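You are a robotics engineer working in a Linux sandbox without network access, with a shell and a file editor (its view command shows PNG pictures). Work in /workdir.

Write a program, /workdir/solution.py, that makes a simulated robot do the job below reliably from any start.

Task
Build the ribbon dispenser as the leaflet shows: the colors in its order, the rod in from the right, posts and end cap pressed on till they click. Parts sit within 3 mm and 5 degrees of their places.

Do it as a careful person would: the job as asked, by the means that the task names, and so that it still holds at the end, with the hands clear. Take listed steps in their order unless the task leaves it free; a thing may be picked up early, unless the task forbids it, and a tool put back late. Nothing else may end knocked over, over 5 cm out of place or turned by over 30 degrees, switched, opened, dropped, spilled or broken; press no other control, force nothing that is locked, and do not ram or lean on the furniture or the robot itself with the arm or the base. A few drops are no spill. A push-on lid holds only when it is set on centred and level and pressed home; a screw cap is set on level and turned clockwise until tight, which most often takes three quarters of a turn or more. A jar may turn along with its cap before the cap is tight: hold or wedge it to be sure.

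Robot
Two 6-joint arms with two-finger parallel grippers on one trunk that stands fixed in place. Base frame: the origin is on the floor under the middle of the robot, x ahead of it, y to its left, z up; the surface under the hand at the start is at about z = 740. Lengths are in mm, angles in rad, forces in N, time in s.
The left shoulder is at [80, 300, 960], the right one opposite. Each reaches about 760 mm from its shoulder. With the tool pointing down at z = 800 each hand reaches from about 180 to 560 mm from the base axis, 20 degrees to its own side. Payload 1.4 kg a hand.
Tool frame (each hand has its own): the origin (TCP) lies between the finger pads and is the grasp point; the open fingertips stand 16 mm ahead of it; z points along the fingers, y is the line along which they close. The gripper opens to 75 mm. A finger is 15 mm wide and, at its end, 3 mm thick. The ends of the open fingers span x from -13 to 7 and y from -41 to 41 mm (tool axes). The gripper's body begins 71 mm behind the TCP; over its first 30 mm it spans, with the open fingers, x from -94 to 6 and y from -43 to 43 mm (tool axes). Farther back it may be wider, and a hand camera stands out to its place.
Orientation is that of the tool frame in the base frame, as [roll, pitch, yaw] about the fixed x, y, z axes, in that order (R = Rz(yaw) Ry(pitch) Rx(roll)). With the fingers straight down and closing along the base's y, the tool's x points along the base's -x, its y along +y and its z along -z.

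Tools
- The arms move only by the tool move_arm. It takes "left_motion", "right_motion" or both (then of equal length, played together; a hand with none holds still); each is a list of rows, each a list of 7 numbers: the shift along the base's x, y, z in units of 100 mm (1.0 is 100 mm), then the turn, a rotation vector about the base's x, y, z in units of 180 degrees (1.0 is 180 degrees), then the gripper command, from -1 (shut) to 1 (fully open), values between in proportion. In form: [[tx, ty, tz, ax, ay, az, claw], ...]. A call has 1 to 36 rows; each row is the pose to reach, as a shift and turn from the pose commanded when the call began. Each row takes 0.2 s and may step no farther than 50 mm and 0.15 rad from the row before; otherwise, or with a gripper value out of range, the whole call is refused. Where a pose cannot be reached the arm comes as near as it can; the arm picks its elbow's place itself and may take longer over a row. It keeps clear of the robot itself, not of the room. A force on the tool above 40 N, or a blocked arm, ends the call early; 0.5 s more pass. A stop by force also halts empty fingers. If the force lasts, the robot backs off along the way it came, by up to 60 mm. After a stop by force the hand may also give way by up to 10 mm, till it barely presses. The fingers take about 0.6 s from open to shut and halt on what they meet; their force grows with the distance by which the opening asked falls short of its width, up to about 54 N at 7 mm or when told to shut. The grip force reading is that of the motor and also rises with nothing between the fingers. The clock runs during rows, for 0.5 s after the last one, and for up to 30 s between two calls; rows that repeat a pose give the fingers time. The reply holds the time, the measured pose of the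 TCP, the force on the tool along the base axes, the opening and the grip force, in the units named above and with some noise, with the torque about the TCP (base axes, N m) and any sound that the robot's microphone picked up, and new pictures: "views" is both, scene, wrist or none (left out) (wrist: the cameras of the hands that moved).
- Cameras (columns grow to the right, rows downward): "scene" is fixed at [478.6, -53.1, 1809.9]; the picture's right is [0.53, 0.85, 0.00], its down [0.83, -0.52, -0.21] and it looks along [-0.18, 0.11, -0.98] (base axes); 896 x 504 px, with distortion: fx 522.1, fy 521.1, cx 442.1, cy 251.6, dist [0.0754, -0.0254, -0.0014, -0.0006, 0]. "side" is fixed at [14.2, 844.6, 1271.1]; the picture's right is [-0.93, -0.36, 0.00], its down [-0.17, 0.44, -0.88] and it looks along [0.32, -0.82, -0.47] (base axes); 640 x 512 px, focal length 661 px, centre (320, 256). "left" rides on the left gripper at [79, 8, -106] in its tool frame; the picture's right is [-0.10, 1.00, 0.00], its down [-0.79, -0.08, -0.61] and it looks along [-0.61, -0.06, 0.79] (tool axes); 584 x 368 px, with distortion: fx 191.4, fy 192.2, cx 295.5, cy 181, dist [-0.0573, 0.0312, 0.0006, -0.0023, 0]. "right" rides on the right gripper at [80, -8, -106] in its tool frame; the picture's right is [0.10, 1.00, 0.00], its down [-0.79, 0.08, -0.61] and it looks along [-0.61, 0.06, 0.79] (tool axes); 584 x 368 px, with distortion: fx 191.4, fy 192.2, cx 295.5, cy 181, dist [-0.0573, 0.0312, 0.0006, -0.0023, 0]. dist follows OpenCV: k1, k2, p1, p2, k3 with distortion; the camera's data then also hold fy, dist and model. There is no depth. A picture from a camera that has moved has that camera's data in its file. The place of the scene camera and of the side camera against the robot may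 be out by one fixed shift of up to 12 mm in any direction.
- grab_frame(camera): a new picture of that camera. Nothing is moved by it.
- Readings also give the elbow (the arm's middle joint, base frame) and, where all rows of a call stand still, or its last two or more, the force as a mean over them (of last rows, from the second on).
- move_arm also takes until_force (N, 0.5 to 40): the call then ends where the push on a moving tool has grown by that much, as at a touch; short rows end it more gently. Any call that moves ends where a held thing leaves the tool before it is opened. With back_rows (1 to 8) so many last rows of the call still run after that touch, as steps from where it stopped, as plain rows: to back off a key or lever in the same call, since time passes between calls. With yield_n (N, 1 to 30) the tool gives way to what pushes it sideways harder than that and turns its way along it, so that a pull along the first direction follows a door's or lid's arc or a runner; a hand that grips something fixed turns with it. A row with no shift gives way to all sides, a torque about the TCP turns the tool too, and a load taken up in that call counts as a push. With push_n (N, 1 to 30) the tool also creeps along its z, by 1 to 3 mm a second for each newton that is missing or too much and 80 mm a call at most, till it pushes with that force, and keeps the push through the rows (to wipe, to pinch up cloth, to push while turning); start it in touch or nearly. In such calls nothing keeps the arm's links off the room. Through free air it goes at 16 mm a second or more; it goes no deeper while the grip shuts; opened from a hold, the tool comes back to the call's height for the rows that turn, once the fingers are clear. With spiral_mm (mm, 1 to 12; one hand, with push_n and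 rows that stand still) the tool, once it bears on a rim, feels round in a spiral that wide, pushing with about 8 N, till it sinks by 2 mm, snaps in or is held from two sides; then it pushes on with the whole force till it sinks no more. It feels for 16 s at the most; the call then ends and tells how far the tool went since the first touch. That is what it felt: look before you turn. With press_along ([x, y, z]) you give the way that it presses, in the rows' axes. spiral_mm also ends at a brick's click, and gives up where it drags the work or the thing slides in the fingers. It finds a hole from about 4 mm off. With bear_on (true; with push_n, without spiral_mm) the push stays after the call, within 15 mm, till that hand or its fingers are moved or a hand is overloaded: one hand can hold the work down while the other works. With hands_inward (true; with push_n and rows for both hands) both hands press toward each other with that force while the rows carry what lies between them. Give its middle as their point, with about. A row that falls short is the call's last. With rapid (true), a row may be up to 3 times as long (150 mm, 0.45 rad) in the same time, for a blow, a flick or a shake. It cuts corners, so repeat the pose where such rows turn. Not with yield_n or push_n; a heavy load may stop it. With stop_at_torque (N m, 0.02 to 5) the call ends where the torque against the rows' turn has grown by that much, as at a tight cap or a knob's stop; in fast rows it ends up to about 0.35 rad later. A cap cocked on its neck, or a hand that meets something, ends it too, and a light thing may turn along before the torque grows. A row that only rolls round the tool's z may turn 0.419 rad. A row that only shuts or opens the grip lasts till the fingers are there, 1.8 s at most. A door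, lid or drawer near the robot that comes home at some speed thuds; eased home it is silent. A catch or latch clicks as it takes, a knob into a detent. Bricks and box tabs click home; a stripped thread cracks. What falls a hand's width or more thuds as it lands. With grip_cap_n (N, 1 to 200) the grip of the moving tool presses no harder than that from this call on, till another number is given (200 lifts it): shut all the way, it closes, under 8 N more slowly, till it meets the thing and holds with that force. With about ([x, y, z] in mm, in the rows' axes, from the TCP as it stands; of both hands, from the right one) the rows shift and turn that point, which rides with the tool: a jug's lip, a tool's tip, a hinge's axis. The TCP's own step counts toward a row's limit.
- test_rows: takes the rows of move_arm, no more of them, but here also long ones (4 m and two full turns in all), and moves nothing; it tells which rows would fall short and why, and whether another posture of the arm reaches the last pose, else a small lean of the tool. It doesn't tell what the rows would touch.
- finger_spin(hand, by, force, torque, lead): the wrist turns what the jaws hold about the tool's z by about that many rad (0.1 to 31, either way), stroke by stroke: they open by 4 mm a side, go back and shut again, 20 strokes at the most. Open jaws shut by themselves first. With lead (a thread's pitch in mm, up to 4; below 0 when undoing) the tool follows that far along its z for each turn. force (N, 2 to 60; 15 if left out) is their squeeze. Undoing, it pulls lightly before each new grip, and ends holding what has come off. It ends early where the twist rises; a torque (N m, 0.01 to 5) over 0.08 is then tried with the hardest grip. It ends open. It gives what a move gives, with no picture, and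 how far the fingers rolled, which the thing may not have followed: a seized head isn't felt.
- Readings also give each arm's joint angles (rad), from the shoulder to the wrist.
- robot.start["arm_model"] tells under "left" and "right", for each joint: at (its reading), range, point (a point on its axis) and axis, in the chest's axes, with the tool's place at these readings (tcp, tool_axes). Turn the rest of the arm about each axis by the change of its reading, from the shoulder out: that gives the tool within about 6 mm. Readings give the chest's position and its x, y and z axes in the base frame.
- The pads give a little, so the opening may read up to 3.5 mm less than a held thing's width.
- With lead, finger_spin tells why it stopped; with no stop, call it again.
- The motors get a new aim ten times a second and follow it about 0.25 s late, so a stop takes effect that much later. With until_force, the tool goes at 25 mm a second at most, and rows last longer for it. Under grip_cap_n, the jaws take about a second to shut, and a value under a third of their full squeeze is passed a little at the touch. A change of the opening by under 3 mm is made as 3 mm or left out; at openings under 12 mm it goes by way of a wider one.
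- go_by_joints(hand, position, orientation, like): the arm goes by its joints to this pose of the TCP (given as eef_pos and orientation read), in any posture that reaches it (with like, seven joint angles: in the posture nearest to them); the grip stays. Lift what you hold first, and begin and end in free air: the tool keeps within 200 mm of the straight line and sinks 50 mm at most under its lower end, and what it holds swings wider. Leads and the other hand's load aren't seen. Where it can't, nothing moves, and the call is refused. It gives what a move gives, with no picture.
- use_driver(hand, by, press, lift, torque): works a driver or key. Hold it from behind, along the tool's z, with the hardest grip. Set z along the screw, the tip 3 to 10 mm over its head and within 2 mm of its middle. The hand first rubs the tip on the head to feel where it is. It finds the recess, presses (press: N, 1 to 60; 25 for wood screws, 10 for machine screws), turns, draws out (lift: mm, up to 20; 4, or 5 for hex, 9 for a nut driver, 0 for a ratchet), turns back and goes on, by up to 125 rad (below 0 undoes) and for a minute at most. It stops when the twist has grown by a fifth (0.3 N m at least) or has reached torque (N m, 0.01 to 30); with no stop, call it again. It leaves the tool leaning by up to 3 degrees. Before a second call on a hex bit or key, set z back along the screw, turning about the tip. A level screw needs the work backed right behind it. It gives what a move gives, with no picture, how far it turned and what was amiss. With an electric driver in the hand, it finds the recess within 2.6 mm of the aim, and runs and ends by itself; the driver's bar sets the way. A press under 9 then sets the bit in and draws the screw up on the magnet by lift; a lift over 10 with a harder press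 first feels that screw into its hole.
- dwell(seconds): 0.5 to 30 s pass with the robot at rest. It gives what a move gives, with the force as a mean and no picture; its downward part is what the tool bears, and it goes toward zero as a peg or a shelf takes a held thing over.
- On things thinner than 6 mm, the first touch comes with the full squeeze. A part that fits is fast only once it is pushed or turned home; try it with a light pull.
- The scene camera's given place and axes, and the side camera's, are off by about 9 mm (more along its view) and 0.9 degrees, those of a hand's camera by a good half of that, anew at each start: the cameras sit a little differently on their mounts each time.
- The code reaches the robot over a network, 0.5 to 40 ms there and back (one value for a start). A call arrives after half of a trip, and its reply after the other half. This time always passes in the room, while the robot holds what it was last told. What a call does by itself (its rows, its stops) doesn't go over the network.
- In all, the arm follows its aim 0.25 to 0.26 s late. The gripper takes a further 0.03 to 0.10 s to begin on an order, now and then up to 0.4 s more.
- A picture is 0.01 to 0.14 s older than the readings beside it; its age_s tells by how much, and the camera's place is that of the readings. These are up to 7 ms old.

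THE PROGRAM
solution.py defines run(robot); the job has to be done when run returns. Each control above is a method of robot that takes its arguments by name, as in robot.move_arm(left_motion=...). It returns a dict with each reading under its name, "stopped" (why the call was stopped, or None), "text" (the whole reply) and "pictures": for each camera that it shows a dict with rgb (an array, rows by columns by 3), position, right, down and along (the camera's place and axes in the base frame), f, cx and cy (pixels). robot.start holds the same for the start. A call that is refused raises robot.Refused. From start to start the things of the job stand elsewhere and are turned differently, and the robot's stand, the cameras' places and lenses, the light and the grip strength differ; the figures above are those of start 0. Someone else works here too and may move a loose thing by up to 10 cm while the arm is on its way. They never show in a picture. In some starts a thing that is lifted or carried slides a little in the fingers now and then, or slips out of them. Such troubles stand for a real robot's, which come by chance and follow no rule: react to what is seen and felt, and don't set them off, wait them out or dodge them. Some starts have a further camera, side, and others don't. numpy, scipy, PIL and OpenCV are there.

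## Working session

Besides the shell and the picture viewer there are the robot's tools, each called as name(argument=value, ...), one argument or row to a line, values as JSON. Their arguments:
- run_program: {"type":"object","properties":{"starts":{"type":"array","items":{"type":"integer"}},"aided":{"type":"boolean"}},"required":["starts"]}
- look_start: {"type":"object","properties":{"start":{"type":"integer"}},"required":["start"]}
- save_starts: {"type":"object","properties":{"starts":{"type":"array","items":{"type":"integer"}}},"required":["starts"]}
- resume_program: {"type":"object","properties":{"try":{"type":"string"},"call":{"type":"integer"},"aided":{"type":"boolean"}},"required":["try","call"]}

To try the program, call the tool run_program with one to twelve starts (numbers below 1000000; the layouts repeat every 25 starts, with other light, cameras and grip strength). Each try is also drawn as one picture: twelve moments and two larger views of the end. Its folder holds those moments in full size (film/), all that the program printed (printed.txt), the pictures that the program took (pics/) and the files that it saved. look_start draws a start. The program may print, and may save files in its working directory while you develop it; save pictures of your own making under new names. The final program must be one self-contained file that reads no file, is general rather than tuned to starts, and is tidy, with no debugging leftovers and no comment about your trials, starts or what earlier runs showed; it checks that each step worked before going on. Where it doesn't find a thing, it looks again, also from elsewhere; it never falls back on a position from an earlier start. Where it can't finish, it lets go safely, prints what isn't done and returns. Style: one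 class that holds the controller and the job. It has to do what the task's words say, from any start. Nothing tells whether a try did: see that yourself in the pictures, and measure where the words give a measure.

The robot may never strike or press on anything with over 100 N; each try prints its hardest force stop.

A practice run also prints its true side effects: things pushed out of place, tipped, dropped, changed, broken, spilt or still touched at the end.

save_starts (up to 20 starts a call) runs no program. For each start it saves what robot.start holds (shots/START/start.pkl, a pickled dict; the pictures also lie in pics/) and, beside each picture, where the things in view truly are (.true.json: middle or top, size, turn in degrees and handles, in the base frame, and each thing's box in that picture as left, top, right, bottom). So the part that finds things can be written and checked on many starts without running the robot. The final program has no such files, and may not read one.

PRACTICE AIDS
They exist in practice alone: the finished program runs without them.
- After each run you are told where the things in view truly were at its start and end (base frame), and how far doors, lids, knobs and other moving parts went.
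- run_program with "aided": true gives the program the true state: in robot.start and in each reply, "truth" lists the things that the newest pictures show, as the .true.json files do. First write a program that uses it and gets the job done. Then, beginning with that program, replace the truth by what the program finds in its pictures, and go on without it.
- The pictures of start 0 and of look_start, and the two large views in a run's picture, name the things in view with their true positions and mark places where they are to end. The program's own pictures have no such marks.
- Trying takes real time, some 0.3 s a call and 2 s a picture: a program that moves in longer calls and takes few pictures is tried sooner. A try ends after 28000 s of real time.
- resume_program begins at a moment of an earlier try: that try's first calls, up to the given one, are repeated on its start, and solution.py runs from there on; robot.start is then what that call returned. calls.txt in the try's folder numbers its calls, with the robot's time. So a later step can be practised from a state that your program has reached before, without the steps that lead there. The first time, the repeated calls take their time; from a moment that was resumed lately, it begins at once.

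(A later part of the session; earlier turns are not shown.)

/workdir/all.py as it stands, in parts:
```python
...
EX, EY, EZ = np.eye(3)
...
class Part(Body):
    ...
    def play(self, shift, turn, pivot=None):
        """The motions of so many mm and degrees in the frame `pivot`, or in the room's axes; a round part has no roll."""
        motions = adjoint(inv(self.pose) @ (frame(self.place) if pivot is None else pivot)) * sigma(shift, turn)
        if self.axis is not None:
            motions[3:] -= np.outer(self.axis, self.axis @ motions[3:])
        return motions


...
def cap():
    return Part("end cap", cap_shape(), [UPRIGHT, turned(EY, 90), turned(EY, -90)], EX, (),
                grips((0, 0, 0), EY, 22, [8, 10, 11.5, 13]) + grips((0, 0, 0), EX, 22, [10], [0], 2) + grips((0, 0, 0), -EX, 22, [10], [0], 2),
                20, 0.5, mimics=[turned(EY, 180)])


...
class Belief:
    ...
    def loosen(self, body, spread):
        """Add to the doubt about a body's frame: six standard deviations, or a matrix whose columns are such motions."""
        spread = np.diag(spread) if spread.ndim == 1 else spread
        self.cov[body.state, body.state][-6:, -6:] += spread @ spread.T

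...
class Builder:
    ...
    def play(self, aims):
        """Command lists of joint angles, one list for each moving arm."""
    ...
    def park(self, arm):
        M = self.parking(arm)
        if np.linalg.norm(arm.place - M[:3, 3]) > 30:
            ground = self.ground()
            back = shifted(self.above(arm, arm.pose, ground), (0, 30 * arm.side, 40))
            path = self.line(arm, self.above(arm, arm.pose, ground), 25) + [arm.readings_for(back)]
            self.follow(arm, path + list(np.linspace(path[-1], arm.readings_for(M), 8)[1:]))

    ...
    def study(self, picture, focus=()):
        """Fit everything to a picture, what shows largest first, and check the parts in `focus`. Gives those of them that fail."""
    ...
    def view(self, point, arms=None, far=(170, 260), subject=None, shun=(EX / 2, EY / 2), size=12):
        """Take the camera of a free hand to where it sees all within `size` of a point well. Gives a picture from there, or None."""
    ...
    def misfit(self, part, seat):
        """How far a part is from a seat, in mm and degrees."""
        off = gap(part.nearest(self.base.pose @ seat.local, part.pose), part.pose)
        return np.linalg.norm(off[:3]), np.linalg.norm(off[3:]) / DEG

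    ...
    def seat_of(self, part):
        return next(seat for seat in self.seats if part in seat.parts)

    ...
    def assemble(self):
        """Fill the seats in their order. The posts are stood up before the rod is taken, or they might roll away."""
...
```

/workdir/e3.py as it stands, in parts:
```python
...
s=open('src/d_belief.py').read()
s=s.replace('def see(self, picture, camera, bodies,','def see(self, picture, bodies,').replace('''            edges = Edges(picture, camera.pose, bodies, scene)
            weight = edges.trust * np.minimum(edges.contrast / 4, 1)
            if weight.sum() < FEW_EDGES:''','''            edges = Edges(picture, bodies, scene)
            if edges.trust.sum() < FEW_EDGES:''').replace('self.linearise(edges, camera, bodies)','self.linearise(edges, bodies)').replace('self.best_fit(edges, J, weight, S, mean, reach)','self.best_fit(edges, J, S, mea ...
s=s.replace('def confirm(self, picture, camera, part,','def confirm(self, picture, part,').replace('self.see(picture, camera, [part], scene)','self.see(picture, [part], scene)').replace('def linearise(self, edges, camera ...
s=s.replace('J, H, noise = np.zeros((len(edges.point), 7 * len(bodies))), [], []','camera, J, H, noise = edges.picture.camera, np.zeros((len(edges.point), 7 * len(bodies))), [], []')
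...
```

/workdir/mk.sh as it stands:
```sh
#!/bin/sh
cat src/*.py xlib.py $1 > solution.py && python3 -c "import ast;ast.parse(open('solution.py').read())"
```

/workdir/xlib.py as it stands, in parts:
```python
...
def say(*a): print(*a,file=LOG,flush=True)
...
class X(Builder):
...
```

```bash
cd /workdir; cat src/f_job.py
```

```text
    def press(self, arm, seat):
        """Press the held part home with growing force until it clicks; the other hand holds against it if it holds the rod."""
        way, other = self.thrust(seat), self.other(arm)

        def push(force):
            self.push({arm: way * force} | ({other: -way * (force + 1.5)} if other.held else {}))

        for force in range(4, 33, 4):
            push(force)
            if seat.clicked:
                break
        push(0)
        seat.presses += 1

    # ------------------------------------------------------------ the job

    def site(self):
        """Where the base is to stand: facing the robot, near both arms, with room to be turned."""
        spots = grid(np.arange(self.edge + 65, 620, 4), np.arange(-160, 240, 4))
        cramp = np.maximum(np.hypot(*BASE_HALF) + 14 - self.ground(self.base).space(spots), 0)
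        return flat((*spots[np.argmin(np.linalg.norm(spots - (390, 10), axis=1) + 12 * cramp)], TABLE), -np.pi / 2)

    def place_base(self):
        """Slide the base to its site, then turn it there, with new grips as the arms' reach asks for them."""
        for _ in range(6):
            self.locate(self.base)
            site, now = self.site(), self.base.pose
            shift, turn = site[:3, 3] - now[:3, 3], wrap(yaw_of(site) - yaw_of(now))
            if np.linalg.norm(shift) < 25 and abs(turn) < 7 * DEG:
                return
            slide = [shifted(now, t * shift) for t in spaced(0, 1, 20 / np.linalg.norm(shift))[1:]] if np.linalg.norm(shift) > 10 else []
            swing = [(slide or [now])[-1] @ turned(EZ, angle) for angle in spaced(0, turn / DEG, 12)[1:]]
            ground, options = self.ground(self.base), []
            for arm in self.arms:
                costs = np.array([ground.costs(arm, pose @ self.base.grips, 35, 39) for pose in [now] + slide + swing])
                for hold, cost in zip(self.base.grips, costs.T):
                    steps = int(np.cumprod(np.isfinite(cost)).sum())
                    if steps > 1:
                        options.append((cost[:steps].mean() + cost[0] - steps, steps - 1, arm, hold))
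            if not options:
                raise Halt("no hand can move the base")
            _, steps, arm, hold = min(options, key=lambda option: option[0])
            self.take(arm, self.base, hold, 35, 4)
            for poses in (slide[:steps], swing[:max(steps - len(slide), 0)]):
                self.drag(arm, [pose @ hold for pose in poses])
            self.leave_base(arm)
            self.look(arm, self.base)
        raise Halt("the base could not be brought to face the robot")

    def drag(self, arm, frames):
        """Move a hand that holds the base through the frames, with the pull that the base's friction is felt to take."""
        last = arm.pose
        for M in frames + frames[-1:]:
            self.play({arm: self.lead(arm, self.line(arm, M, 10, last))})
            arm.load = -np.r_[self.reply[arm.name + "_contact_force"], self.reply[arm.name + "_torque"]] * (1, 1, 0, 0, 0, 1)
            last = M
            if np.linalg.norm(arm.load[:3]) > 22:
                raise Halt("the base sticks")
        if frames:
            self.relax(arm)

    def leave_base(self, arm):
        self.let_go(arm, 4, flat((*self.base.place[:2], TABLE), yaw_of(self.base.pose)))

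    def lay_out(self):
        """The seats of the parts, in the leaflet's order."""
        self.seats = (
            [Seat("divider", self.dividers, (x, SLOT_Y, SLOT_FLOOR + DIVIDER_HALF[2]), (0.3, 0.5), -EZ, [BASE_TOP - SLOT_FLOOR]) for x in SLOT_X]
            + [Seat(colour + " spool", [self.spools[colour]], (x, SLOT_Y, REST_Z), ((2, 0.4, 0.3), 1), -EZ, [47], drop=9.5)
               for colour, x in zip(self.order, BAY_X)]
            + [Seat("rod", [self.rod], (-1, SLOT_Y, REST_Z), ((3, 0.4, 0.2), 0.15), -EX, list(SLOT_X[::-1] + ROD_HALF + 1), 1.5, arms=["right"]),
               Seat("end cap", [self.cap], (-102, SLOT_Y, REST_Z), ((1.5, 0.5, 0.4), 0.5), EX, [14], 0.7, clicks=True, arms=["left"])]
            + [Seat("post", self.posts, (x, PEG_Y, BASE_TOP + POST_HALF), ((0.2, 0.2, 0.8), 0.5), -EZ, [PEG_TOP - BASE_TOP], clicks=True)
               for x in PEG_X]
            + [Seat("bar", [self.bar], (0, PEG_Y, BASE_TOP + POST_HALF + POST_SHOULDER + BAR_HALF[2]), (0.5, 0.5), -EZ, [10])])

    def seat_of(self, part):
        return next(seat for seat in self.seats if part in seat.parts)

    def hold_rod(self):
        """Hold the rod by its head, lightly pushed home."""
        arm, seat = self.right, self.seat_of(self.rod)
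        way = self.base.pose[:3, :3] @ seat.way
        cost, turn = self.ground(self.rod).holds(arm, self.rod, [self.rod.pose], self.FREE_SPARE + 4, way)
        j = np.argmin(cost + 99 * self.rod.demerits)
        if np.isinf(cost[j]):
            raise Halt("the rod's head is out of reach")
        self.take(arm, self.rod, self.rod.turns[turn[j]] @ self.rod.grips[j], 2 * HEAD_R, self.FREE_SPARE + 4)
        arm.seat = seat
        self.push({arm: 3 * way})

    def leave_rod(self, force):
        """Push the rod's head toward the last divider and let go of it there. Too much force would leave that divider leaning."""
        arm = self.right
        for share in (1, 0.35):
            self.push({arm: share * force * self.base.pose[:3, :3] @ arm.seat.way})
        self.let_go(arm, self.FREE_SPARE, seat=arm.seat)

    def regrip(self, arm, seat):
        """The hand that is to put a held part into its seat, and its frame there; the part changes hands if it has to."""
        part = arm.held
        self.rise(arm)
        for hand in (arm, self.other(arm)):
            if hand is arm or self.hand_over(arm, seat):
                cost, _, planned = self.delivery(hand, [self.course(seat)], self.FREE_SPARE, self.thrust(seat))
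                if cost < 6 + 6 * (hand is not arm) and hand.name in seat.arms:
                    return hand, planned
        self.put_aside(part.parent)
        raise Halt(f"the {part.name} was held awkwardly")

    def fit(self, seat):
        """Bring a part to its seat, put it in, and see that it sits."""
        for part in self.parts:
            if part is self.base or part.stray:
                self.locate(part)
        arm, planned, engaged = next((arm for arm in self.arms if arm.held in seat.parts), None), None, False
        if arm is None:
            spare = [part for part in seat.parts if not self.seated(part)]
            part = min(spare, key=lambda part: (part.lost, np.linalg.norm(part.place - apply(self.base.pose, seat.local[:3, 3]))))
            arm, hold, width, planned = self.prepare(part, seat)
            engaged = self.engaged(part, seat)
            self.take(arm, part, hold, width, self.FREE_SPARE if engaged else self.PICK_SPARE)
        part = arm.held
        if planned is None:
            arm, planned = self.regrip(arm, seat)
        if not engaged:
            seat.clicked, on_base = False, inv(self.base.pose) @ planned
            self.rise(arm)
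            self.travel(arm, self.carry(arm, planned, self.course(seat)[0]))
            self.look(arm, self.base, part)
            if np.linalg.norm((self.base.pose @ on_base - planned)[:3, 3]) > 20:
                raise Halt("the base has been moved")
            if not seat.way[2]:
                self.glide(arm, self.carry(arm, planned, self.course(seat)[0]), 10)
        if part is self.cap:
            self.hold_rod()
        self.insert(arm, seat, planned)
        if seat.clicks:
            self.press(arm, seat)
        self.let_go(arm, self.FREE_SPARE, seat=seat)
        if part is self.cap:
            self.leave_rod(4.5)
        if not seat.clicked and part is not self.rod:
            self.study(self.shoot(arm.camera), [self.base, part])
            self.locate(part)
            shift, turn = self.misfit(part, seat)
            if shift > 2.5 + np.max(seat.rattle[0]) or turn > 6 or seat.clicks and (seat.presses < 3 or shift > 2):
                raise Halt(f"the {part.name} does not sit right")
        seat.part = part

    def inspect(self):
        """Look at the dispenser from both sides. A seat counts as empty again if the pictures speak against its part."""
        self.locate(self.base)
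        evidence = dict.fromkeys(self.seats, 0.0)
        for seat in self.seats:
            self.belief.loosen(seat.part, seat.part.play(*seat.rattle, self.base.pose @ seat.local))
        for arm in self.arms:
            if picture := self.view(apply(self.base.pose, (-50 * arm.side, SLOT_Y, 82)), [arm]):
                self.study(picture, [self.base] + [seat.part for seat in self.seats])
                for seat in self.seats:
                    share, count = self.belief.see(picture, [seat.part], self.scene(picture), np.inf)
                    evidence[seat] += self.merit(picture, seat.part, share + 0.1, count)
        for seat in self.seats:
            if evidence[seat] < -15 and seat.part not in self.posts:
                seat.part.lost, seat.part.sure, seat.part.stray = True, False, True
                seat.part, seat.clicked = None, False

    def play_taken(self, seat):
        """How far a part sits to the right of its seat's middle."""
        return apply(inv(self.base.pose), seat.part.place)[0] - seat.local[0, 3]

    def centre(self, seat):
        """Ease a spool to the middle of its bay: the fingertips feel for the dividers' tops, then close just short of holding it."""
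        part, width, across, options = seat.part, 2 * SPOOL_HALF, self.base.pose[:3, 0], []
        ground, halfway = self.ground(*self.spools.values()), shifted(part.pose, 1.2 * EZ - across * self.play_taken(seat) / 2)
        for arm in self.arms:
            cost, turn = ground.holds(arm, part, [halfway], self.FREE_SPARE)
            cost[part.widths != width] = np.inf
            j = cost.argmin()
            options.append((cost[j], arm, inv(part.pose) @ halfway @ part.turns[turn[j]] @ part.grips[j]))
        cost, arm, hold = min(options, key=lambda option: option[0])
        if np.isinf(cost):
            raise Halt(f"the {part.name} is out of reach")
        M = self.reach(arm, part, hold, width, self.FREE_SPARE)
        self.glide(arm, shifted(M, -6 * EZ), 2, False)
        aside = across @ (M[:3, 3] - apply(self.base.pose, seat.local[:3, 3])) + 0.2 * self.play_taken(seat)
        M = shifted(M, EZ * (arm.place[2] + 1.8 - M[2, 3]) - aside * across)
        self.glide(arm, M, 1, False)
        self.home_in(arm, M, (2.5, 0.7, 1.0))
        self.grip(arm, width + 1)
        self.settle(part, seat)
        self.let_go(arm, self.FREE_SPARE)

    def push_rod_home(self):
        self.hold_rod()
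        self.leave_rod(6.5)

    def recover(self, patience):
        """After a mishap: get the hands into free air. They put down what they hold once it has seen more mishaps than `patience`."""
        if any(arm.held for arm in self.arms):
            self.call("dwell", seconds=0.5)
        for arm in filter(self.emptied, self.arms):
            part, seat, arm.held, arm.seat = arm.held, arm.seat, None, None
            if seat and seat.holds():
                self.settle(part, seat)
            else:
                self.belief.put(part, part.pose)
                part.lost, part.sure, part.stray = True, False, not part.level
        for arm in self.arms:
            part, seat = arm.held, arm.seat
            if seat or arm.load.any():
                self.relax(arm)
            if part is self.base:
                self.leave_base(arm)
            elif seat and seat.holds():
                self.let_go(arm, self.FREE_SPARE, seat=seat)
            elif seat:
                out = max(seat.gates[0] + 15 - self.offset(part, seat)[0], 5) * self.base.pose[:3, :3] @ -seat.way
                self.glide(arm, shifted(arm.pose, out), 8, False)
                arm.seat = None
            if arm.astray:
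                self.glide(arm, shifted(self.above(arm, arm.pose, self.ground()), 15 * EZ), 10, False)
                self.jump(arm, arm.q)
        for arm in self.arms:
            arm.mishaps += 1
            if arm.held and (arm.mishaps > patience or self.confused):
                arm.mishaps = 0
                self.put_aside(arm)
        if self.confused and self.seats:
            self.calibrate()

    def attempt(self, step, *arguments, tries=10):
        """Do a step, trying again after each mishap; a fit that breaks down numerically counts as one."""
        for _ in range(tries):
            try:
                self.recover(2 if step == self.fit else 0)
                return step(*arguments)
            except (Halt, ValueError, cv2.error) as mishap:
                trouble = str(mishap)
        raise Halt(trouble)

    def build(self):
        for arm in self.arms:
            self.attempt(self.jump, arm, arm.readings_for(self.parking(arm)))
        self.attempt(self.survey)
        self.lay_out()
        self.assemble()

    def assemble(self):
        """Fill the seats in their order. The posts are stood up before the rod is taken, or they might roll away."""
        if not any(seat.part for seat in self.seats):
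            self.attempt(self.place_base)
        for seat in self.seats:
            if not seat.part:
                if self.rod in seat.parts:
                    for post, peg in zip(self.posts, self.seats[-3:-1]):
                        self.attempt(self.prepare, post, peg)
                self.attempt(self.fit, seat)
        self.tidy()

    def tidy(self):
        """Put back what has come off. The spools and the rod have play along the rod: bring each near the middle of its place."""
        for _ in range(3):
            self.attempt(self.inspect)
            empty = [seat for seat in self.seats if not seat.part]
            for seat in empty:
                if seat.parts not in ([self.cap], [self.bar]):
                    raise Halt(f"the {seat.name} has come out of its seat")
                self.attempt(self.fit, seat)
            loose = [seat for seat in self.seats if seat.drop and abs(self.play_taken(seat)) > 1.75]
            for seat in loose:
                with contextlib.suppress(Halt):
                    self.attempt(self.centre, seat, tries=2)
            if not empty + loose:
                break
        if self.play_taken(self.seat_of(self.cap)) > 1.3:
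            with contextlib.suppress(Halt):
                self.attempt(self.push_rod_home, tries=2)

    def withdraw(self):
        """Leave the hands empty and clear of everything. A part that cannot be put aside is let go just above what is under it."""
        for arm in self.arms:
            for _ in range(2):
                try:
                    self.attempt(self.park, arm, tries=3)
                    break
                except Halt:
                    with contextlib.suppress(Halt):
                        self.glide(arm, shifted(arm.pose, -EZ * (self.headroom(arm, [arm.pose], self.ground())[0] + 14)), 5, False)
                        self.let_go(arm, self.PICK_SPARE)

    def run(self):
        """Do the job, and tell what is not done."""
        try:
            self.build()
        except Halt as trouble:
            print(f"Stopped, because {trouble}.")
        self.withdraw()
        undone = [seat.name for seat in self.seats if not seat.part or np.any(np.greater(self.misfit(seat.part, seat), (4, 12)))]
        print("Not done: " + (", ".join(undone) or "anything") if undone or not self.seats else "The dispenser is built.")
```

```bash
cd /workdir; ls runs/038_start62 | grep -v -E "^(snap|state|v[0-9])" ; ls runs/038_start62/film; ls runs/038_start62/pics | tail -8; tail -40 runs/038_start62/log.txt | cut -c1-220; cat x12.py
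```

```text
calls.txt
film
film.png
log.txt
pics
printed.txt
solution.py
00_0s.png
01_33s.png
02_71s.png
03_96s.png
04_114s.png
05_183s.png
06_233s.png
07_326s.png
08_408s.png
09_508s.png
10_699s.png
11_740s.png
429_right.json
429_right.png
433_left.json
433_left.png
436_right.json
436_right.png
439_right.json
439_right.png
387 704s park left
    v93 r [base,divi,divi,divi,divi,divi,pink,gree,yell,purp,rod,end ,post,post,bar] base8 base8 spoo9 rod 9 purp8 purp8 yell8 gree7 gree8 rod5 rod6 pink8 bar7 bar7 divi9 divi9 divi9 divi8 divi9 
390 713s push_rod_home
390 713s take right rod <104 0 6|yaw 0 lean -40 side 0> 22.0 13
    v94 r [rod] base8 rod 9 purp8 yell8 gree7 rod6 rod6 pink7 bar8 divi9 divi9 divi9 divi9 divi8 
    shut 20.4 50.8
       [('r', [406.8, -70.3, 799.4], [-1.1, 0.2, -0.2], [-0.02, -0.02, 0.03])]
       [('r', [406.9, -67.0, 800.7], [0.9, -2.7, -0.4], [-0.13, 0.03, -0.04])]
       [('r', [407.2, -68.0, 800.0], [0.6, -1.0, -0.6], [-0.04, -0.05, 0.02])]
401 736s park left
401 736s park right
    misfit divider [-0.  -0.1 -0.3] [-0.1  0.1  0.1] doubt [0.3 0.2 0.3 0.4 0.4 0.4]
    misfit divider [ 0.8 -0.3  0.6] [-0.1  1.3 -0. ] doubt [0.2 0.2 0.3 0.4 0.4 0.3]
    misfit divider [ 0.2 -0.2 -0.2] [0.1 0.1 0.1] doubt [0.2 0.2 0.3 0.4 0.4 0.3]
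    misfit divider [ 0.4 -0.1 -0.1] [ 0.3 -0.1  0. ] doubt [0.2 0.2 0.3 0.4 0.4 0.3]
    misfit divider [-0.1 -0.1 -0.1] [ 0.3  0.1 -0.1] doubt [0.2 0.2 0.3 0.4 0.4 0.3]
    misfit pink spool [-0.9 -0.4  0. ] [-0.  -1.4  0.7] doubt [0.4 0.2 0.3 0.  0.5 0.4]
    misfit green spool [-1.1  0.1 -0.4] [ 0.  -1.3 -0.4] doubt [0.3 0.2 0.2 0.  0.3 0.3]
    misfit yellow spool [ 0.5 -0.9 -0.4] [-0.  -1.2  0.4] doubt [0.3 0.2 0.3 0.  0.3 0.3]
    misfit purple spool [-1.   0.6 -0.4] [-0.  -0.8 -0.4] doubt [0.3 0.2 0.3 0.  0.5 0.4]
    misfit rod [-0. -0. -0.] [0. 0. 0.] doubt [3.  0.4 0.2 0.  0.1 0.1]
    misfit end cap [ 1.9 -0.4 -0.3] [ 0.  -0.1 -0. ] doubt [0.9 0.5 0.5 0.  0.7 0.7]
    misfit post [-0.  0. -0.] [ 0. -0. -0.] doubt [0.3 0.3 0.9 0.7 0.7 0. ]
    misfit post [-0.  0. -0.] [0. 0. 0.] doubt [0.3 0.3 1.1 0.7 0.7 0. ]
    misfit bar [0.2 0.6 0.1] [-0.3  0.2 -0.2] doubt [0.3 0.2 0.5 0.7 0.3 0.1]
    misfit divider [-0.  -0.1 -0.3] [-0.1  0.1  0.1] doubt [0.3 0.2 0.3 0.4 0.4 0.4]
    misfit divider [ 0.8 -0.3  0.6] [-0.1  1.3 -0. ] doubt [0.2 0.2 0.3 0.4 0.4 0.3]
    misfit divider [ 0.2 -0.2 -0.2] [0.1 0.1 0.1] doubt [0.2 0.2 0.3 0.4 0.4 0.3]
    misfit divider [ 0.4 -0.1 -0.1] [ 0.3 -0.1  0. ] doubt [0.2 0.2 0.3 0.4 0.4 0.3]
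    misfit divider [-0.1 -0.1 -0.1] [ 0.3  0.1 -0.1] doubt [0.2 0.2 0.3 0.4 0.4 0.3]
    misfit pink spool [-0.9 -0.4  0. ] [-0.  -1.4  0.7] doubt [0.4 0.2 0.3 0.  0.5 0.4]
    misfit green spool [-1.1  0.1 -0.4] [ 0.  -1.3 -0.4] doubt [0.3 0.2 0.2 0.  0.3 0.3]
    misfit yellow spool [ 0.5 -0.9 -0.4] [-0.  -1.2  0.4] doubt [0.3 0.2 0.3 0.  0.3 0.3]
    misfit purple spool [-1.   0.6 -0.4] [-0.  -0.8 -0.4] doubt [0.3 0.2 0.3 0.  0.5 0.4]
    misfit rod [-0. -0. -0.] [0. 0. 0.] doubt [3.  0.4 0.2 0.  0.1 0.1]
    misfit end cap [ 1.9 -0.4 -0.3] [ 0.  -0.1 -0. ] doubt [0.9 0.5 0.5 0.  0.7 0.7]
    misfit post [-0.  0. -0.] [ 0. -0. -0.] doubt [0.3 0.3 0.9 0.7 0.7 0. ]
    misfit post [-0.  0. -0.] [0. 0. 0.] doubt [0.3 0.3 1.1 0.7 0.7 0. ]
    misfit bar [0.2 0.6 0.1] [-0.3  0.2 -0.2] doubt [0.3 0.2 0.5 0.7 0.3 0.1]
END 14 94 pictures, cpu 89 odd [22, 26]


def show(s,tag):
    T=s.robot.grab_frame(camera='scene').get('truth') or []
    b=[t for t in T if t['name']=='dispenser base']
    if not b: return
    c,a=np.array(b[0]['centre']),b[0]['yaw']*DEG
    say('TRUE',tag,c,[(t['name'][:7],round(float((np.array(t['centre'])-c)@(np.cos(a),np.sin(a),0)),1),t['tilt']) for t in T if np.linalg.norm(np.array(t['centre'])-c)<125 and ('divi' in t['name'] or 'rod' in t['name'])])
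def asm(s):
    show(s,'before')
    s.attempt(s.fit,s.seat_of(s.cap));s.park(s.left);s.park(s.right);show(s,'cap')
    s.attempt(s.push_rod_home);s.park(s.right);show(s,'again')
X.assemble=asm
```

```bash
cd /workdir; ls runs/038_start62/pics | tr '\n' ' ' | tail -c 900; echo; grep -n -i -B2 -A45 "fit end cap" runs/038_start62/log.txt | cut -c1-200 | tail -80
```

```text
 273_right.png 275_right.json 275_right.png 280_right.json 280_right.png 285_right.json 285_right.png 287_right.json 287_right.png 292_right.json 292_right.png 297_right.json 297_right.png 298_left.json 298_left.png 300_right.json 300_right.png 301_left.json 301_left.png 314_right.json 314_right.png 320_right.json 320_right.png 324_right.json 324_right.png 329_left.json 329_left.png 336_left.json 336_left.png 339_right.json 339_right.png 349_left.json 349_left.png 354_left.json 354_left.png 373_right.json 373_right.png 379_right.json 379_right.png 381_right.json 381_right.png 393_right.json 393_right.png 399_right.json 399_right.png 401_right.json 401_right.png 404_right.json 404_right.png 417_right.json 417_right.png 422_right.json 422_right.png 424_right.json 424_right.png 429_right.json 429_right.png 433_left.json 433_left.png 436_right.json 436_right.png 439_right.json 439_right.png 
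283-      off 14.1 [ 0.   0.7 -4. ] F [-0.6 -0.7  0.5]
284-      off 1.5 [ 0.  -0.3 -4.3] F [-1.2 -1.4 -1.2]
285:272 483s fit end cap
286-272 483s prepare end cap end cap
287-  plan -> (right <0 0 13|yaw 0 lean 0 side 0> 22 <326 -117 772|yaw -4 lean 0 side 0> <326 -117 759|yaw -4 lean -180 side 0>) 5.0s
288-272 483s take right end cap <0 0 13|yaw 0 lean 0 side 0> 22
289-    v73 r [end ] rod 9 end 9 bar8 
290-    shut 20.7 50.5
291-278 502s set_down right <326 -117 772|yaw -4 lean 0 side 0> <326 -117 759|yaw -4 lean -180 side 0>
292-    v74 r [end ] base9 rod 9 purp7 yell6 gree6 pink7 end 9 bar9 post9 post9 divi4 divi9 divi8 divi9 divi8 
293-    v75 find1 end cap False [ 325.8 -115.6  759.2] z [0.0, 0.01, 1.0] x [1.0, -0.05, -0.0] 0.5s [80, 78, 74] [100, 30]
294-    v75 r [end ] base9 rod 9 spoo7 purp6 yell6 gree6 pink7 bar9 post8 post9 divi4 divi9 divi8 divi9 divi7 end 8 
295-  plan -> (left <-5 0 9|yaw -180 lean -30 side 0> 22 <412 144 804|yaw 88 lean -29 side 0> None) 5.2s
296-284 512s take left end cap <-5 0 9|yaw -180 lean -30 side 0> 22 16
297-284 512s park right
298-    v76 l [end ] base9 rod 9 purp7 yell8 rod6 gree7 end 9 post9 post8 bar9 divi5 divi8 divi8 divi7 divi8 
299-    shut 20.8 51.3
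300-    v77 l [base,end ] spoo9 base7 base7 pink7 end 10 divi8 rod10 divi5 
301-296 557s take right rod <108 0 5|yaw -180 lean 59 side -10> 22.0 13
302-    v78 r [rod] base7 spoo4 rod 9 purp8 rod5 rod6 divi8 
303-    shut 20.2 51.3
304-       [('r', [407.1, -65.8, 800.3], [-0.1, -0.8, 0.0], [-0.06, 0.04, -0.09])]
305-305 573s insert left end cap <412 144 804|yaw 88 lean -29 side 0>
306-      off 38.4 [0.  1.2 0.4] F [ 1.  -0.4 -0.3]
307-    v79 l [base,end ] base8 base8 spoo9 pink8 gree8 end 8 divi3 divi6 divi4 
308-      off 23.4 [ 0.  -0.4 -1.7] F [ 0.6  0.4 -0.2]
309-      off 20.3 [ 0.  -0.6 -1.4] F [ 0.4 -0.7 -0.5]
310-      off 13.0 [ 0.   0.8 -2.2] F [ 0.8  1.1 -0.1]
311-    v80 l [base,end ] base8 base8 spoo9 pink8 gree8 end 7 end 8 divi3 divi7 divi3 
312-      off 19.0 [ 0.  -1.8 -1. ] F [-0.6 -0.4 -0.7]
313-      off 19.8 [ 0.  -0.4 -0.3] F [-1.  -0.6 -0.5]
314-      off 9.8 [ 0.  -0.6  0.3] F [ 0.8 -0.3 -0.2]
315-315 584s press left end cap
316-       [('l', [410.8, 142.7, 805.3], [-0.7, 3.1, 0.0], [0.07, 0.01, 0.02]), ('r', [406.8, -65.4, 799.9], [-0.5, -4.0, -0.6], [-0.02, -0.01, -0.1])]
317-       [('l', [411.0, 141.5, 805.3], [-0.2, 7.2, 0.0], [0.08, -0.03, 0.02]), ('r', [406.6, -64.8, 799.8], [-0.9, -6.4, -0.6], [-0.08, 0.01, -0.12])]
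318-       [('l', [410.6, 140.4, 805.8], [0.5, 10.4, -0.5], [0.16, -0.01, 0.03]), ('r', [405.8, -63.8, 800.2], [-0.2, -10.3, 0.1], [-0.09, 0.02, -0.12])]
319-       [('l', [410.6, 138.8, 806.2], [0.2, 14.5, -0.1], [0.22, -0.03, 0.01]), ('r', [405.5, -63.0, 800.6], [-0.2, -14.3, 0.2], [-0.15, -0.01, -0.12])]
320-   ! 320 heard: snap
321-       [('l', [410.6, 137.3, 807.0], [0.3, 15.4, -0.4], [0.3, -0.03, 0.09]), ('r', [405.1, -62.2, 801.6], [-1.1, -16.6, 0.1], [-0.13, 0.05, -0.09])]
322-       [('l', [410.2, 140.9, 805.0], [0.4, -1.3, -0.4], [-0.05, -0.04, 0.01]), ('r', [405.7, -65.1, 799.4], [-0.4, -0.1, -0.3], [0.01, 0.01, -0.05])]
323-       [('r', [405.9, -63.3, 800.5], [0.6, -0.7, -1.1], [-0.04, 0.01, -0.13])]
324-       [('r', [406.2, -64.7, 799.7], [-0.3, -0.2, -0.6], [-0.02, 0.0, -0.07])]
325-328 603s fit post
326-328 603s prepare post post
327-  plan -> (right <-1 -3 4|yaw 70 lean 19 side 0> 16 <340 121 785|yaw 19 lean 20 side 0> None) 0.2s
328-328 603s take right post <-1 -3 4|yaw 70 lean 19 side 0> 16 16
329-    v81 r [post] base8 rod 9 post9 post9 bar9 divi8 
330-    shut 14.7 51.0
--
406-    misfit purple spool [-1.   0.6 -0.4] [-0.  -0.8 -0.4] doubt [0.3 0.2 0.3 0.  0.5 0.4]
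407-    misfit rod [-0. -0. -0.] [0. 0. 0.] doubt [3.  0.4 0.2 0.  0.1 0.1]
408:    misfit end cap [ 1.9 -0.4 -0.3] [ 0.  -0.1 -0. ] doubt [0.9 0.5 0.5 0.  0.7 0.7]
409-    misfit post [-0.  0. -0.] [ 0. -0. -0.] doubt [0.3 0.3 0.9 0.7 0.7 0. ]
410-    misfit post [-0.  0. -0.] [0. 0. 0.] doubt [0.3 0.3 1.1 0.7 0.7 0. ]
411-    misfit bar [0.2 0.6 0.1] [-0.3  0.2 -0.2] doubt [0.3 0.2 0.5 0.7 0.3 0.1]
412-    misfit divider [-0.  -0.1 -0.3] [-0.1  0.1  0.1] doubt [0.3 0.2 0.3 0.4 0.4 0.4]
413-    misfit divider [ 0.8 -0.3  0.6] [-0.1  1.3 -0. ] doubt [0.2 0.2 0.3 0.4 0.4 0.3]
414-    misfit divider [ 0.2 -0.2 -0.2] [0.1 0.1 0.1] doubt [0.2 0.2 0.3 0.4 0.4 0.3]
415-    misfit divider [ 0.4 -0.1 -0.1] [ 0.3 -0.1  0. ] doubt [0.2 0.2 0.3 0.4 0.4 0.3]
416-    misfit divider [-0.1 -0.1 -0.1] [ 0.3  0.1 -0.1] doubt [0.2 0.2 0.3 0.4 0.4 0.3]
417-    misfit pink spool [-0.9 -0.4  0. ] [-0.  -1.4  0.7] doubt [0.4 0.2 0.3 0.  0.5 0.4]
418-    misfit green spool [-1.1  0.1 -0.4] [ 0.  -1.3 -0.4] doubt [0.3 0.2 0.2 0.  0.3 0.3]
419-    misfit yellow spool [ 0.5 -0.9 -0.4] [-0.  -1.2  0.4] doubt [0.3 0.2 0.3 0.  0.3 0.3]
420-    misfit purple spool [-1.   0.6 -0.4] [-0.  -0.8 -0.4] doubt [0.3 0.2 0.3 0.  0.5 0.4]
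421-    misfit rod [-0. -0. -0.] [0. 0. 0.] doubt [3.  0.4 0.2 0.  0.1 0.1]
422:    misfit end cap [ 1.9 -0.4 -0.3] [ 0.  -0.1 -0. ] doubt [0.9 0.5 0.5 0.  0.7 0.7]
423-    misfit post [-0.  0. -0.] [ 0. -0. -0.] doubt [0.3 0.3 0.9 0.7 0.7 0. ]
424-    misfit post [-0.  0. -0.] [0. 0. 0.] doubt [0.3 0.3 1.1 0.7 0.7 0. ]
425-    misfit bar [0.2 0.6 0.1] [-0.3  0.2 -0.2] doubt [0.3 0.2 0.5 0.7 0.3 0.1]
426-END 14 94 pictures, cpu 89 odd [22, 26]
```

```bash
cd /workdir; cat xlib.py | head -120; cat zoom.py crop.py
```

```text
import pickle,time,traceback,os,glob,sys,builtins
np.set_printoptions(precision=1,suppress=True,linewidth=170)
LOG=open('log.txt','w')
def say(*a): print(*a,file=LOG,flush=True)
def d6(d): return np.r_[d[:3],d[3:]/DEG]
def overlay(pic,E,k=2):
    im=cv2.resize(pic.rgb[...,::-1].astype(np.uint8),None,fx=k,fy=k,interpolation=cv2.INTER_CUBIC)
    o,s=E.match(np.zeros(len(E.pixel)),1.0)
    for p,ss in zip(E.pixel,s):
        q=(p+.5)*k-.5
        cv2.circle(im,tuple(np.round(q*16).astype(int)),14,(0,255,0) if ss>.5 else (0,200,255) if ss>.15 else (0,0,255),-1,cv2.LINE_AA,4)
    return im
class Spy:
    def __init__(s,r): s.r=r;s.start=r.start;s.n=0;s.note(r.start.get('truth') or []);s.Refused=r.Refused
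    def note(s,T):
        old=s.__dict__.setdefault('seen',{});s.latest={}
        for t in T:
            c=np.array(t['centre']);L=old.setdefault(t['name'],[])
            if not any(np.abs(c-p).max()<1.5 for p in L):
                if s.n>12 and 'divider' not in t['name']: say('        truth',t['name'],c.astype(int).tolist(),t.get('yaw'),t.get('tilt'))
                L.append(c)
    def __getattr__(s,name):
        def call(**k):
            r=s.last=getattr(s.r,name)(**k);s.n+=1
            if r.get('truth'): s.note(r['truth'])
            odd=[l for l in r['text'].split('\n') if name!='grab_frame' and not l.startswith(('stops so far','left_','right_','time_s','chest','left joints','right joints','truth')) and l.strip()]
            if odd: say('   !',s.n,' | '.join(odd)[:300])
            return r
        return call
def nm(o):
    if isinstance(o,(Body,Seat)): return o.name
    if isinstance(o,np.ndarray) and o.shape==(4,4):
        return '<%d %d %d|yaw %d lean %d side %d>'%(*o[:3,3],np.arctan2(-o[0,1],o[1,1])/DEG,np.arctan2(-o[2,0],-o[2,2])/DEG,np.arcsin(np.clip(o[2,1],-1,1))/DEG)
    if isinstance(o,(float,np.floating)): return '%.1f'%o
    if isinstance(o,(tuple,list)): return '('+' '.join(map(nm,o[:6]))+')'
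    if isinstance(o,np.ndarray) and o.size>6 or isinstance(o,(Picture,dict)): return '.'
    return str(o)
SC=[]
def spy_see(f):
    def g(self,picture,bodies,scene,*a,**k):
        r=f(self,picture,bodies,scene,*a,**k)
        if r[1]>=FEW_EDGES and 'limit' not in k: SC.append(f'{bodies[0].name[:4]}{r[0]*10:.0f}')
        return r
    return g
Belief.see=spy_see(Belief.see)
def light(s):
    idx={id(b):i for i,b in enumerate(s.belief.bodies)}
    return dict(cov=s.belief.cov.astype(np.float64),bodies=[(b.name,b.state,idx.get(id(b.parent)),b.local,{k:(v.copy() if isinstance(v,np.ndarray) else v) for k,v in vars(b).items() if k in('lost','sure','stray','faults','slack','q','width','opening')}) for b in s.belief.bodies],
      held=[a.held and s.parts.index(a.held) for a in s.arms],parts=[idx[id(p)] for p in s.parts],order=s.order,edge=s.edge,wall=s.wall,seated=[t.part and s.parts.index(t.part) for t in s.seats])
class X(Builder):
    shots=0
    def shoot(s,camera):
        s.shots+=1;p=super().shoot(camera);r=s.robot.last;d=dict(r['pictures'][camera.name]);d['rgb']=cv2.imencode('.png',np.asarray(d['rgb']))[1];p.number=s.shots
        pickle.dump((light(s),camera.name,d,r.get('truth'),dict(s.robot.latest)),open(f'snap{s.shots:03d}.pkl','wb'));return p
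    def dump(s,picture):
        sc=s.scene(picture);E=Edges(picture,[b for b in sc if b.state is not None and b not in s.arms and b is not s.leaflet]+[picture.hands[1]],sc)
        if not len(E.pixel): return
        E.search(3)
        cv2.imwrite(f'v{picture.number:03d}.jpg',overlay(picture,E))
    def study(s,picture,focus=()):
        SC.clear();r=super().study(picture,focus);s.dump(picture)
        pickle.dump([s.parts.index(p) for p in focus],open(f'snap{picture.number:03d}.pkl','ab'))
        say(f'    v{s.shots} {picture.camera.name[0]} [{",".join(p.name[:4] for p in focus)}]',' '.join(SC),'MISSED '+r[0].name if r else '');return r
    def suppose(s,*a):
        r=super().suppose(*a);s.merits.append(round(r));return r
    merits=[]
    def find(s,pictures,part,*a):
        t=time.process_time();r=super().find(pictures,part,*a);[s.dump(p) for p in pictures]
        say(f'    v{s.shots} find{len(pictures)}',part.name,r,part.place,'z',part.pose[:3,2].round(2).tolist(),'x',part.pose[:3,0].round(2).tolist(),'%.1fs'%(time.process_time()-t),sorted(set(s.merits))[::-1][:3],[round(v) for v in a if v<1e4]);s.merits.clear();return r
    def offset(s,part,seat):
        r=super().offset(part,seat)
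        if part.parent in s.arms and sys._getframe(1).f_code.co_name=='insert' and getattr(s,'lastoff',0)!=r[0]: s.lastoff=r[0];say('      off %.1f'%r[0],r[1],'F',np.array(s.reply[part.parent.name+'_contact_force']))
        return r
    def misfit(s,part,seat):
        if sys._getframe(1).f_code.co_name=='engaged': return super().misfit(part,seat)
        H=s.base.pose@seat.local;G=part.nearest(H,part.pose);Rb=s.base.pose[:3,:3]
        say('    misfit',seat.name,Rb.T@(part.place-H[:3,3]),Rb.T@rotvec(part.pose[:3,:3]@G[:3,:3].T)/DEG,'doubt',d6(s.belief.doubt(part,s.base)))
        return super().misfit(part,seat)
    def grip(s,arm,o):
        super().grip(arm,o)
        if o==31: say('    centre',arm.width,arm.place,s.reply[arm.name+'_contact_force'])
        if o==0: say('    shut',arm.width,s.reply[arm.name+'_grip_force'])
    def play(s,aims,**k):
        super().play(aims,**k)
        if sys._getframe(1).f_code.co_name in('push','drag'): say('      ',[(a.name[0],a.place.round(1).tolist(),s.reply[a.name+'_contact_force'],s.reply[a.name+'_torque']) for a in aims])
    def attempt(s,step,*a,**k):
        r=s.robot;s.robot=None;pic=s.__dict__.pop('pic',None)
        pickle.dump((s.__dict__|{'reply':None},r.n),open(f'state{r.n:04d}.pkl','wb'));s.robot=r
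        return super().attempt(step,*a,**k)
def traced(name):
    f=getattr(X,name)
    def g(s,*a,**k):
        t=time.process_time()
        if name not in('plan','misfit','site','vantage','meeting'): say(f'{s.robot.n} {s.reply["time_s"]:.0f}s {name}',*map(nm,a))
        try: r=f(s,*a,**k)
        except (ValueError,cv2.error) as e:
            say('CRASH',name,traceback.format_exc()[-500:]);raise
        except Halt as e:
            if name=='build': say('FAILED',e)
            if name in('fit','place_base','recover','prepare','inspect','centre','push_rod_home'): say('HALT',e)
            raise
        if name in('plan','misfit','site','vantage','meeting'): say(f'  {name} ->',nm(r),'%.1fs'%(time.process_time()-t))
        return r
    setattr(X,name,g)
for n in 'survey sweep hand_over calibrate put_aside pinpoint fit inspect centre push_rod_home place_base prepare take set_down insert press park plan site vantage meeting'.split(): traced(n)
def refresh(x):
    for k,v in dict(shunned=[],credible=65.,confused=False).items(): x.__dict__.setdefault(k,v)
    for p in x.parts:
        f={'base':base,'divider':divider,'rod':rod,'end cap':cap,'post':post,'bar':bar,'spool board':lambda:Part('spool board',spool_board_shape()),'rod board':lambda:Part('rod board',rod_board_shape())}.get(p.name) or (lambda:spool(p.name.split()[0]))
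        p.__dict__.update({k:v for k,v in vars(f()).items() if k not in('parent','local','state','lost','sure','stray','doubted','refuted') or k not in vars(p)})
    for b in x.belief.bodies+x.hands+[x.trunk,x.leaflet]: b.__dict__.setdefault('plate',False)
    x.trunk.solids,x.leaflet.solids=trunk_shape(),leaflet_shape()
    for a in x.arms:
        n=Arm(a.name,a.side);a.__dict__.update({k:v for k,v in vars(n).items() if k not in vars(a) or k=='solids'})
        for f,g in zip(a.fingers,n.fingers): f.solids=g.solids
def run(robot):
    import types
    m=types.ModuleType(__name__);m.__dict__.update(globals());sys.modules[__name__]=m
from dev import *
def loadv(f):
    rgb,v,cam,W=pickle.load(open(f,'rb'));p=Picture.__new__(Picture);vars(p).update(v);p.rgb=rgb.astype(np.float32);return p,cam,W
def zoom(f,point,half,px=380,gamma=1):
    p,cam,W=loadv(f);X=apply(inv(cam),point(W));z=unit(X);x=unit(np.cross([0,1,0],z));y=np.cross(z,x)
    g=np.linspace(-half,half,px);P=X+g[None,:,None]*x+g[:,None,None]*y
    im=cv2.remap(p.rgb,p.pixels(P).astype(np.float32),None,cv2.INTER_CUBIC).clip(0,255)[...,::-1]
    return (255*(im/255)**gamma).astype(np.uint8)
if __name__=='__main__':
    fs=sorted(glob.glob('runs/005*/v*.pkl'));ims=[]
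    for f in fs:
        t=f.split('_')[-1][:-4]
        if t=='close': ims+=[zoom(f,lambda W:apply(W['base'],[0,20,26]),65)]
        if t in('p0','p1','cap'): ims.append(zoom(f,lambda W:W[t][:3,3],24))
    mont(ims,3,'tmp/a.png')
import sys,cv2
def crop(path,x0,y0,x1,y1,s,out,rot=0):
    im=cv2.imread(path)[y0:y1,x0:x1]
    im=cv2.resize(im,None,fx=s,fy=s,interpolation=cv2.INTER_CUBIC)
    if rot: im=cv2.rotate(im,cv2.ROTATE_180)
    cv2.imwrite(out,im)
if __name__=='__main__':
    a=sys.argv
    crop(a[1],*map(int,a[2:6]),float(a[6]),a[7],len(a)>8)
```

```bash
cd /workdir; rm -f tmp/a.png; python3 - <<'E'
import cv2,numpy as np
ims=[cv2.resize(cv2.imread(f'runs/038_start62/pics/{n}.png'),None,fx=1.7,fy=1.7,interpolation=cv2.INTER_CUBIC) for n in('433_left','436_right')]
cv2.imwrite('tmp/a.png',np.vstack(ims))
E
```

```text
(no output)
```

View /workdir/tmp/a.png

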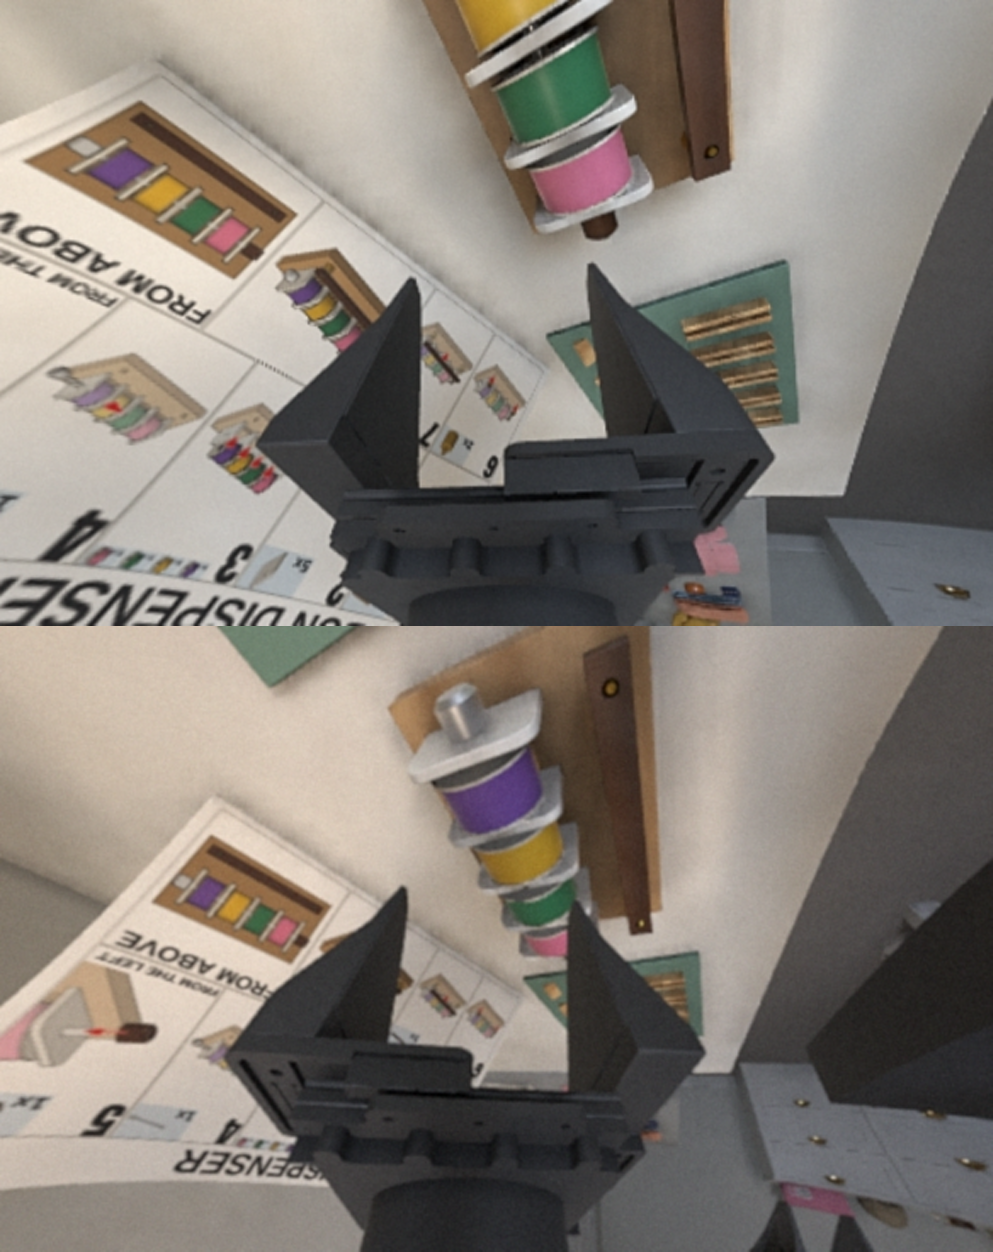

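```bash
cd /workdir; ls runs/038_start62/state* | tail -12; sed -n 120,160p xlib.py; grep -n -E "^ *(30[0-9]|31[0-9]|32[0-9]|33[0-9]|34[0-9]|35[0-9]|36[0-9])\b" runs/038_start62/calls.txt | cut -c1-110 | head -70
```

```text
runs/038_start62/state0198.pkl
runs/038_start62/state0215.pkl
runs/038_start62/state0232.pkl
runs/038_start62/state0235.pkl
runs/038_start62/state0248.pkl
runs/038_start62/state0272.pkl
runs/038_start62/state0328.pkl
runs/038_start62/state0347.pkl
runs/038_start62/state0370.pkl
runs/038_start62/state0384.pkl
runs/038_start62/state0390.pkl
runs/038_start62/state0401.pkl
    m=types.ModuleType(__name__);m.__dict__.update(globals());sys.modules[__name__]=m
    if robot.start['time_s']>0:
        x=X.__new__(X);src=open('/workdir/resume.txt').read().strip();d,n=pickle.load(open(src,'rb'));x.__dict__.update(d);x.robot=Spy(robot);x.robot.n=n;x.reply=robot.start
        say('resumed',src)
        refresh(x)
        old=[s.part for s in x.seats];x.lay_out()
        for s,p in zip(x.seats,old): s.part=p
    else: x=X(Spy(robot))
    try:
        if robot.start['time_s']>0: X.build=X.assemble
        traced('build');x.run()
    except Exception: say('CRASH',traceback.format_exc()[-1500:]);print(traceback.format_exc()[-150:])
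    [s.part and x.misfit(s.part,s) for s in x.seats];say('END',sum(bool(s.part) for s in x.seats),x.shots,'pictures, cpu',round(time.process_time()),'odd',[round(a.oddness()) for a in x.arms])
300:300 566.5 s move_arm
301:301 567.4 s move_arm
302:302 568.3 s move_arm
303:303 570.0 s move_arm
304:304 571.1 s move_arm
305:305 572.6 s move_arm
306:306 574.2 s move_arm
307:307 574.2 s grab_frame
308:308 575.3 s move_arm
309:309 576.2 s move_arm
310:310 578.1 s move_arm
311:311 579.2 s move_arm
312:312 579.3 s grab_frame
313:313 580.4 s move_arm
314:314 582.3 s move_arm
315:315 583.6 s move_arm
316:316 585.2 s move_arm
317:317 586.7 s move_arm
318:318 588.2 s move_arm
319:319 589.7 s move_arm
320:320 591.2 s move_arm
321:321 592.8 s move_arm
322:322 593.9 s move_arm
323:323 595.6 s move_arm
324:324 597.1 s move_arm
325:325 598.7 s move_arm
326:326 599.8 s move_arm
327:327 600.9 s move_arm
328:328 602.8 s move_arm
329:329 605.9 s move_arm
330:330 605.9 s grab_frame
331:331 608.1 s move_arm
332:332 609.2 s move_arm
333:333 610.5 s move_arm
334:334 614.7 s move_arm
335:335 619.9 s move_arm
336:336 619.9 s grab_frame
337:337 621.7 s move_arm
338:338 621.7 s grab_frame
339:339 623.0 s move_arm
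340:340 623.9 s move_arm
341:341 625.9 s move_arm
342:342 626.8 s move_arm
343:343 628.3 s move_arm
344:344 629.8 s move_arm
345:345 631.3 s move_arm
346:346 632.4 s move_arm
347:347 634.2 s move_arm
348:348 638.9 s move_arm
349:349 638.9 s grab_frame
350:350 641.0 s move_arm
351:351 642.1 s move_arm
352:352 643.3 s move_arm
353:353 651.0 s move_arm
354:354 654.5 s move_arm
355:355 654.5 s grab_frame
356:356 656.2 s move_arm
357:357 656.3 s grab_frame
358:358 658.6 s move_arm
359:359 659.5 s move_arm
360:360 659.5 s grab_frame
361:361 661.0 s move_arm
362:362 663.0 s move_arm
363:363 663.9 s move_arm
364:364 665.4 s move_arm
365:365 666.9 s move_arm
366:366 668.4 s move_arm
367:367 669.9 s move_arm
368:368 671.5 s move_arm
369:369 672.4 s move_arm
```

```bash
cd /workdir; cat > x13.py <<'E'


def show(s,tag):
    T=s.robot.grab_frame(camera='scene').get('truth') or []
    for t in T:
        if any(k in t['name'] for k in('cap','rod','base')): say('TRUE',tag,{k:v for k,v in t.items() if k!='box'})
def asm(s):
    s.park(s.left);s.park(s.right);show(s,'cap')
    for k,far in enumerate(((110,150),(130,180),(130,180))):
        p=s.view(s.cap.place,[s.left],far,s.cap,(1.5*EY,)+((EX,),(EZ,),())[k])
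        if p:
            s.belief.loosen(s.cap,s.cap.play(1,4));s.study(p,[s.base,s.cap]);s.misfit(s.cap,s.seat_of(s.cap))
X.assemble=asm
X.run=lambda s:s.assemble()
E
./mk.sh x13.py; echo /workdir/runs/038_start62/state0328.pkl > resume.txt
```

```text
(no output)
```

resume_program(
  try="038_start62",
  call=328,
  aided=true,
)

```text
start 62: the program ran to its end; ended at 623 s after 9 calls; force stops 0; side effects: none; picture: runs/039_start62/film.png
truly, at the start (base frame, mm): dispenser base middle [348.0, 60.0, 758.0], turned 133.0 degrees; white divider middle [322.0, 479.0, 779.0], turned -86.0 degrees; white divider middle [325.0, 433.0, 779.0], turned -86.0 degrees; white divider middle [328.0, 387.0, 779.0], turned -86.0 degrees; white divider middle [331.0, 341.0, 779.0], turned -86.0 degrees; white divider middle [334.0, 296.0, 779.0], turned -86.0 degrees; pink ribbon spool middle [446.0, 363.0, 776.0], turned 4.0 degrees; green ribbon spool middle [450.0, 299.0, 776.0], turned 4.0 degrees; yellow ribbon spool middle [438.0, 491.0, 776.0], turned 4.0 degrees; purple ribbon spool middle [442.0, 427.0, 776.0], turned 4.0 degrees; spool rod middle [488.0, -239.0, 764.0], turned -180.0 degrees; dark guide bar middle [422.0, -238.0, 760.0], turned -90.0 degrees; rod end cap middle [347.0, -313.0, 759.0], turned 0.0 degrees; brass guide post middle [347.0, -158.0, 763.0], turned 90.0 degrees; brass guide post middle [348.0, -198.0, 756.0], turned -162.0 degrees; spool board middle [383.0, 391.0, 750.0], turned -86.0 degrees
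truly, at the end (base frame, mm): dispenser base middle [387.0, 34.0, 758.0], turned -91.0 degrees; white divider middle [407.0, 76.0, 785.0], turned -91.0 degrees; white divider middle [405.0, -8.0, 785.0], turned -91.0 degrees; white divider middle [406.0, 34.0, 785.0], turned -91.0 degrees; white divider middle [405.0, -50.0, 785.0], turned 89.0 degrees; white divider middle [408.0, 118.0, 785.0], turned -91.0 degrees; pink ribbon spool middle [407.0, 98.0, 794.0], turned 0.0 degrees; green ribbon spool middle [406.0, 56.0, 794.0], turned -1.0 degrees; yellow ribbon spool middle [405.0, 13.0, 794.0], turned -1.0 degrees; purple ribbon spool middle [406.0, -27.0, 794.0], turned -1.0 degrees; spool rod middle [405.0, 33.0, 794.0], turned 179.0 degrees; dark guide bar middle [422.0, -238.0, 760.0], turned -90.0 degrees; rod end cap middle [407.0, 133.0, 794.0], turned -1.0 degrees; brass guide post middle [347.0, -158.0, 763.0], turned 90.0 degrees; brass guide post middle [315.0, -185.0, 763.0], turned 126.0 degrees; dispenser leaflet middle [674.0, 153.0, 873.0], turned -72.0 degrees
```

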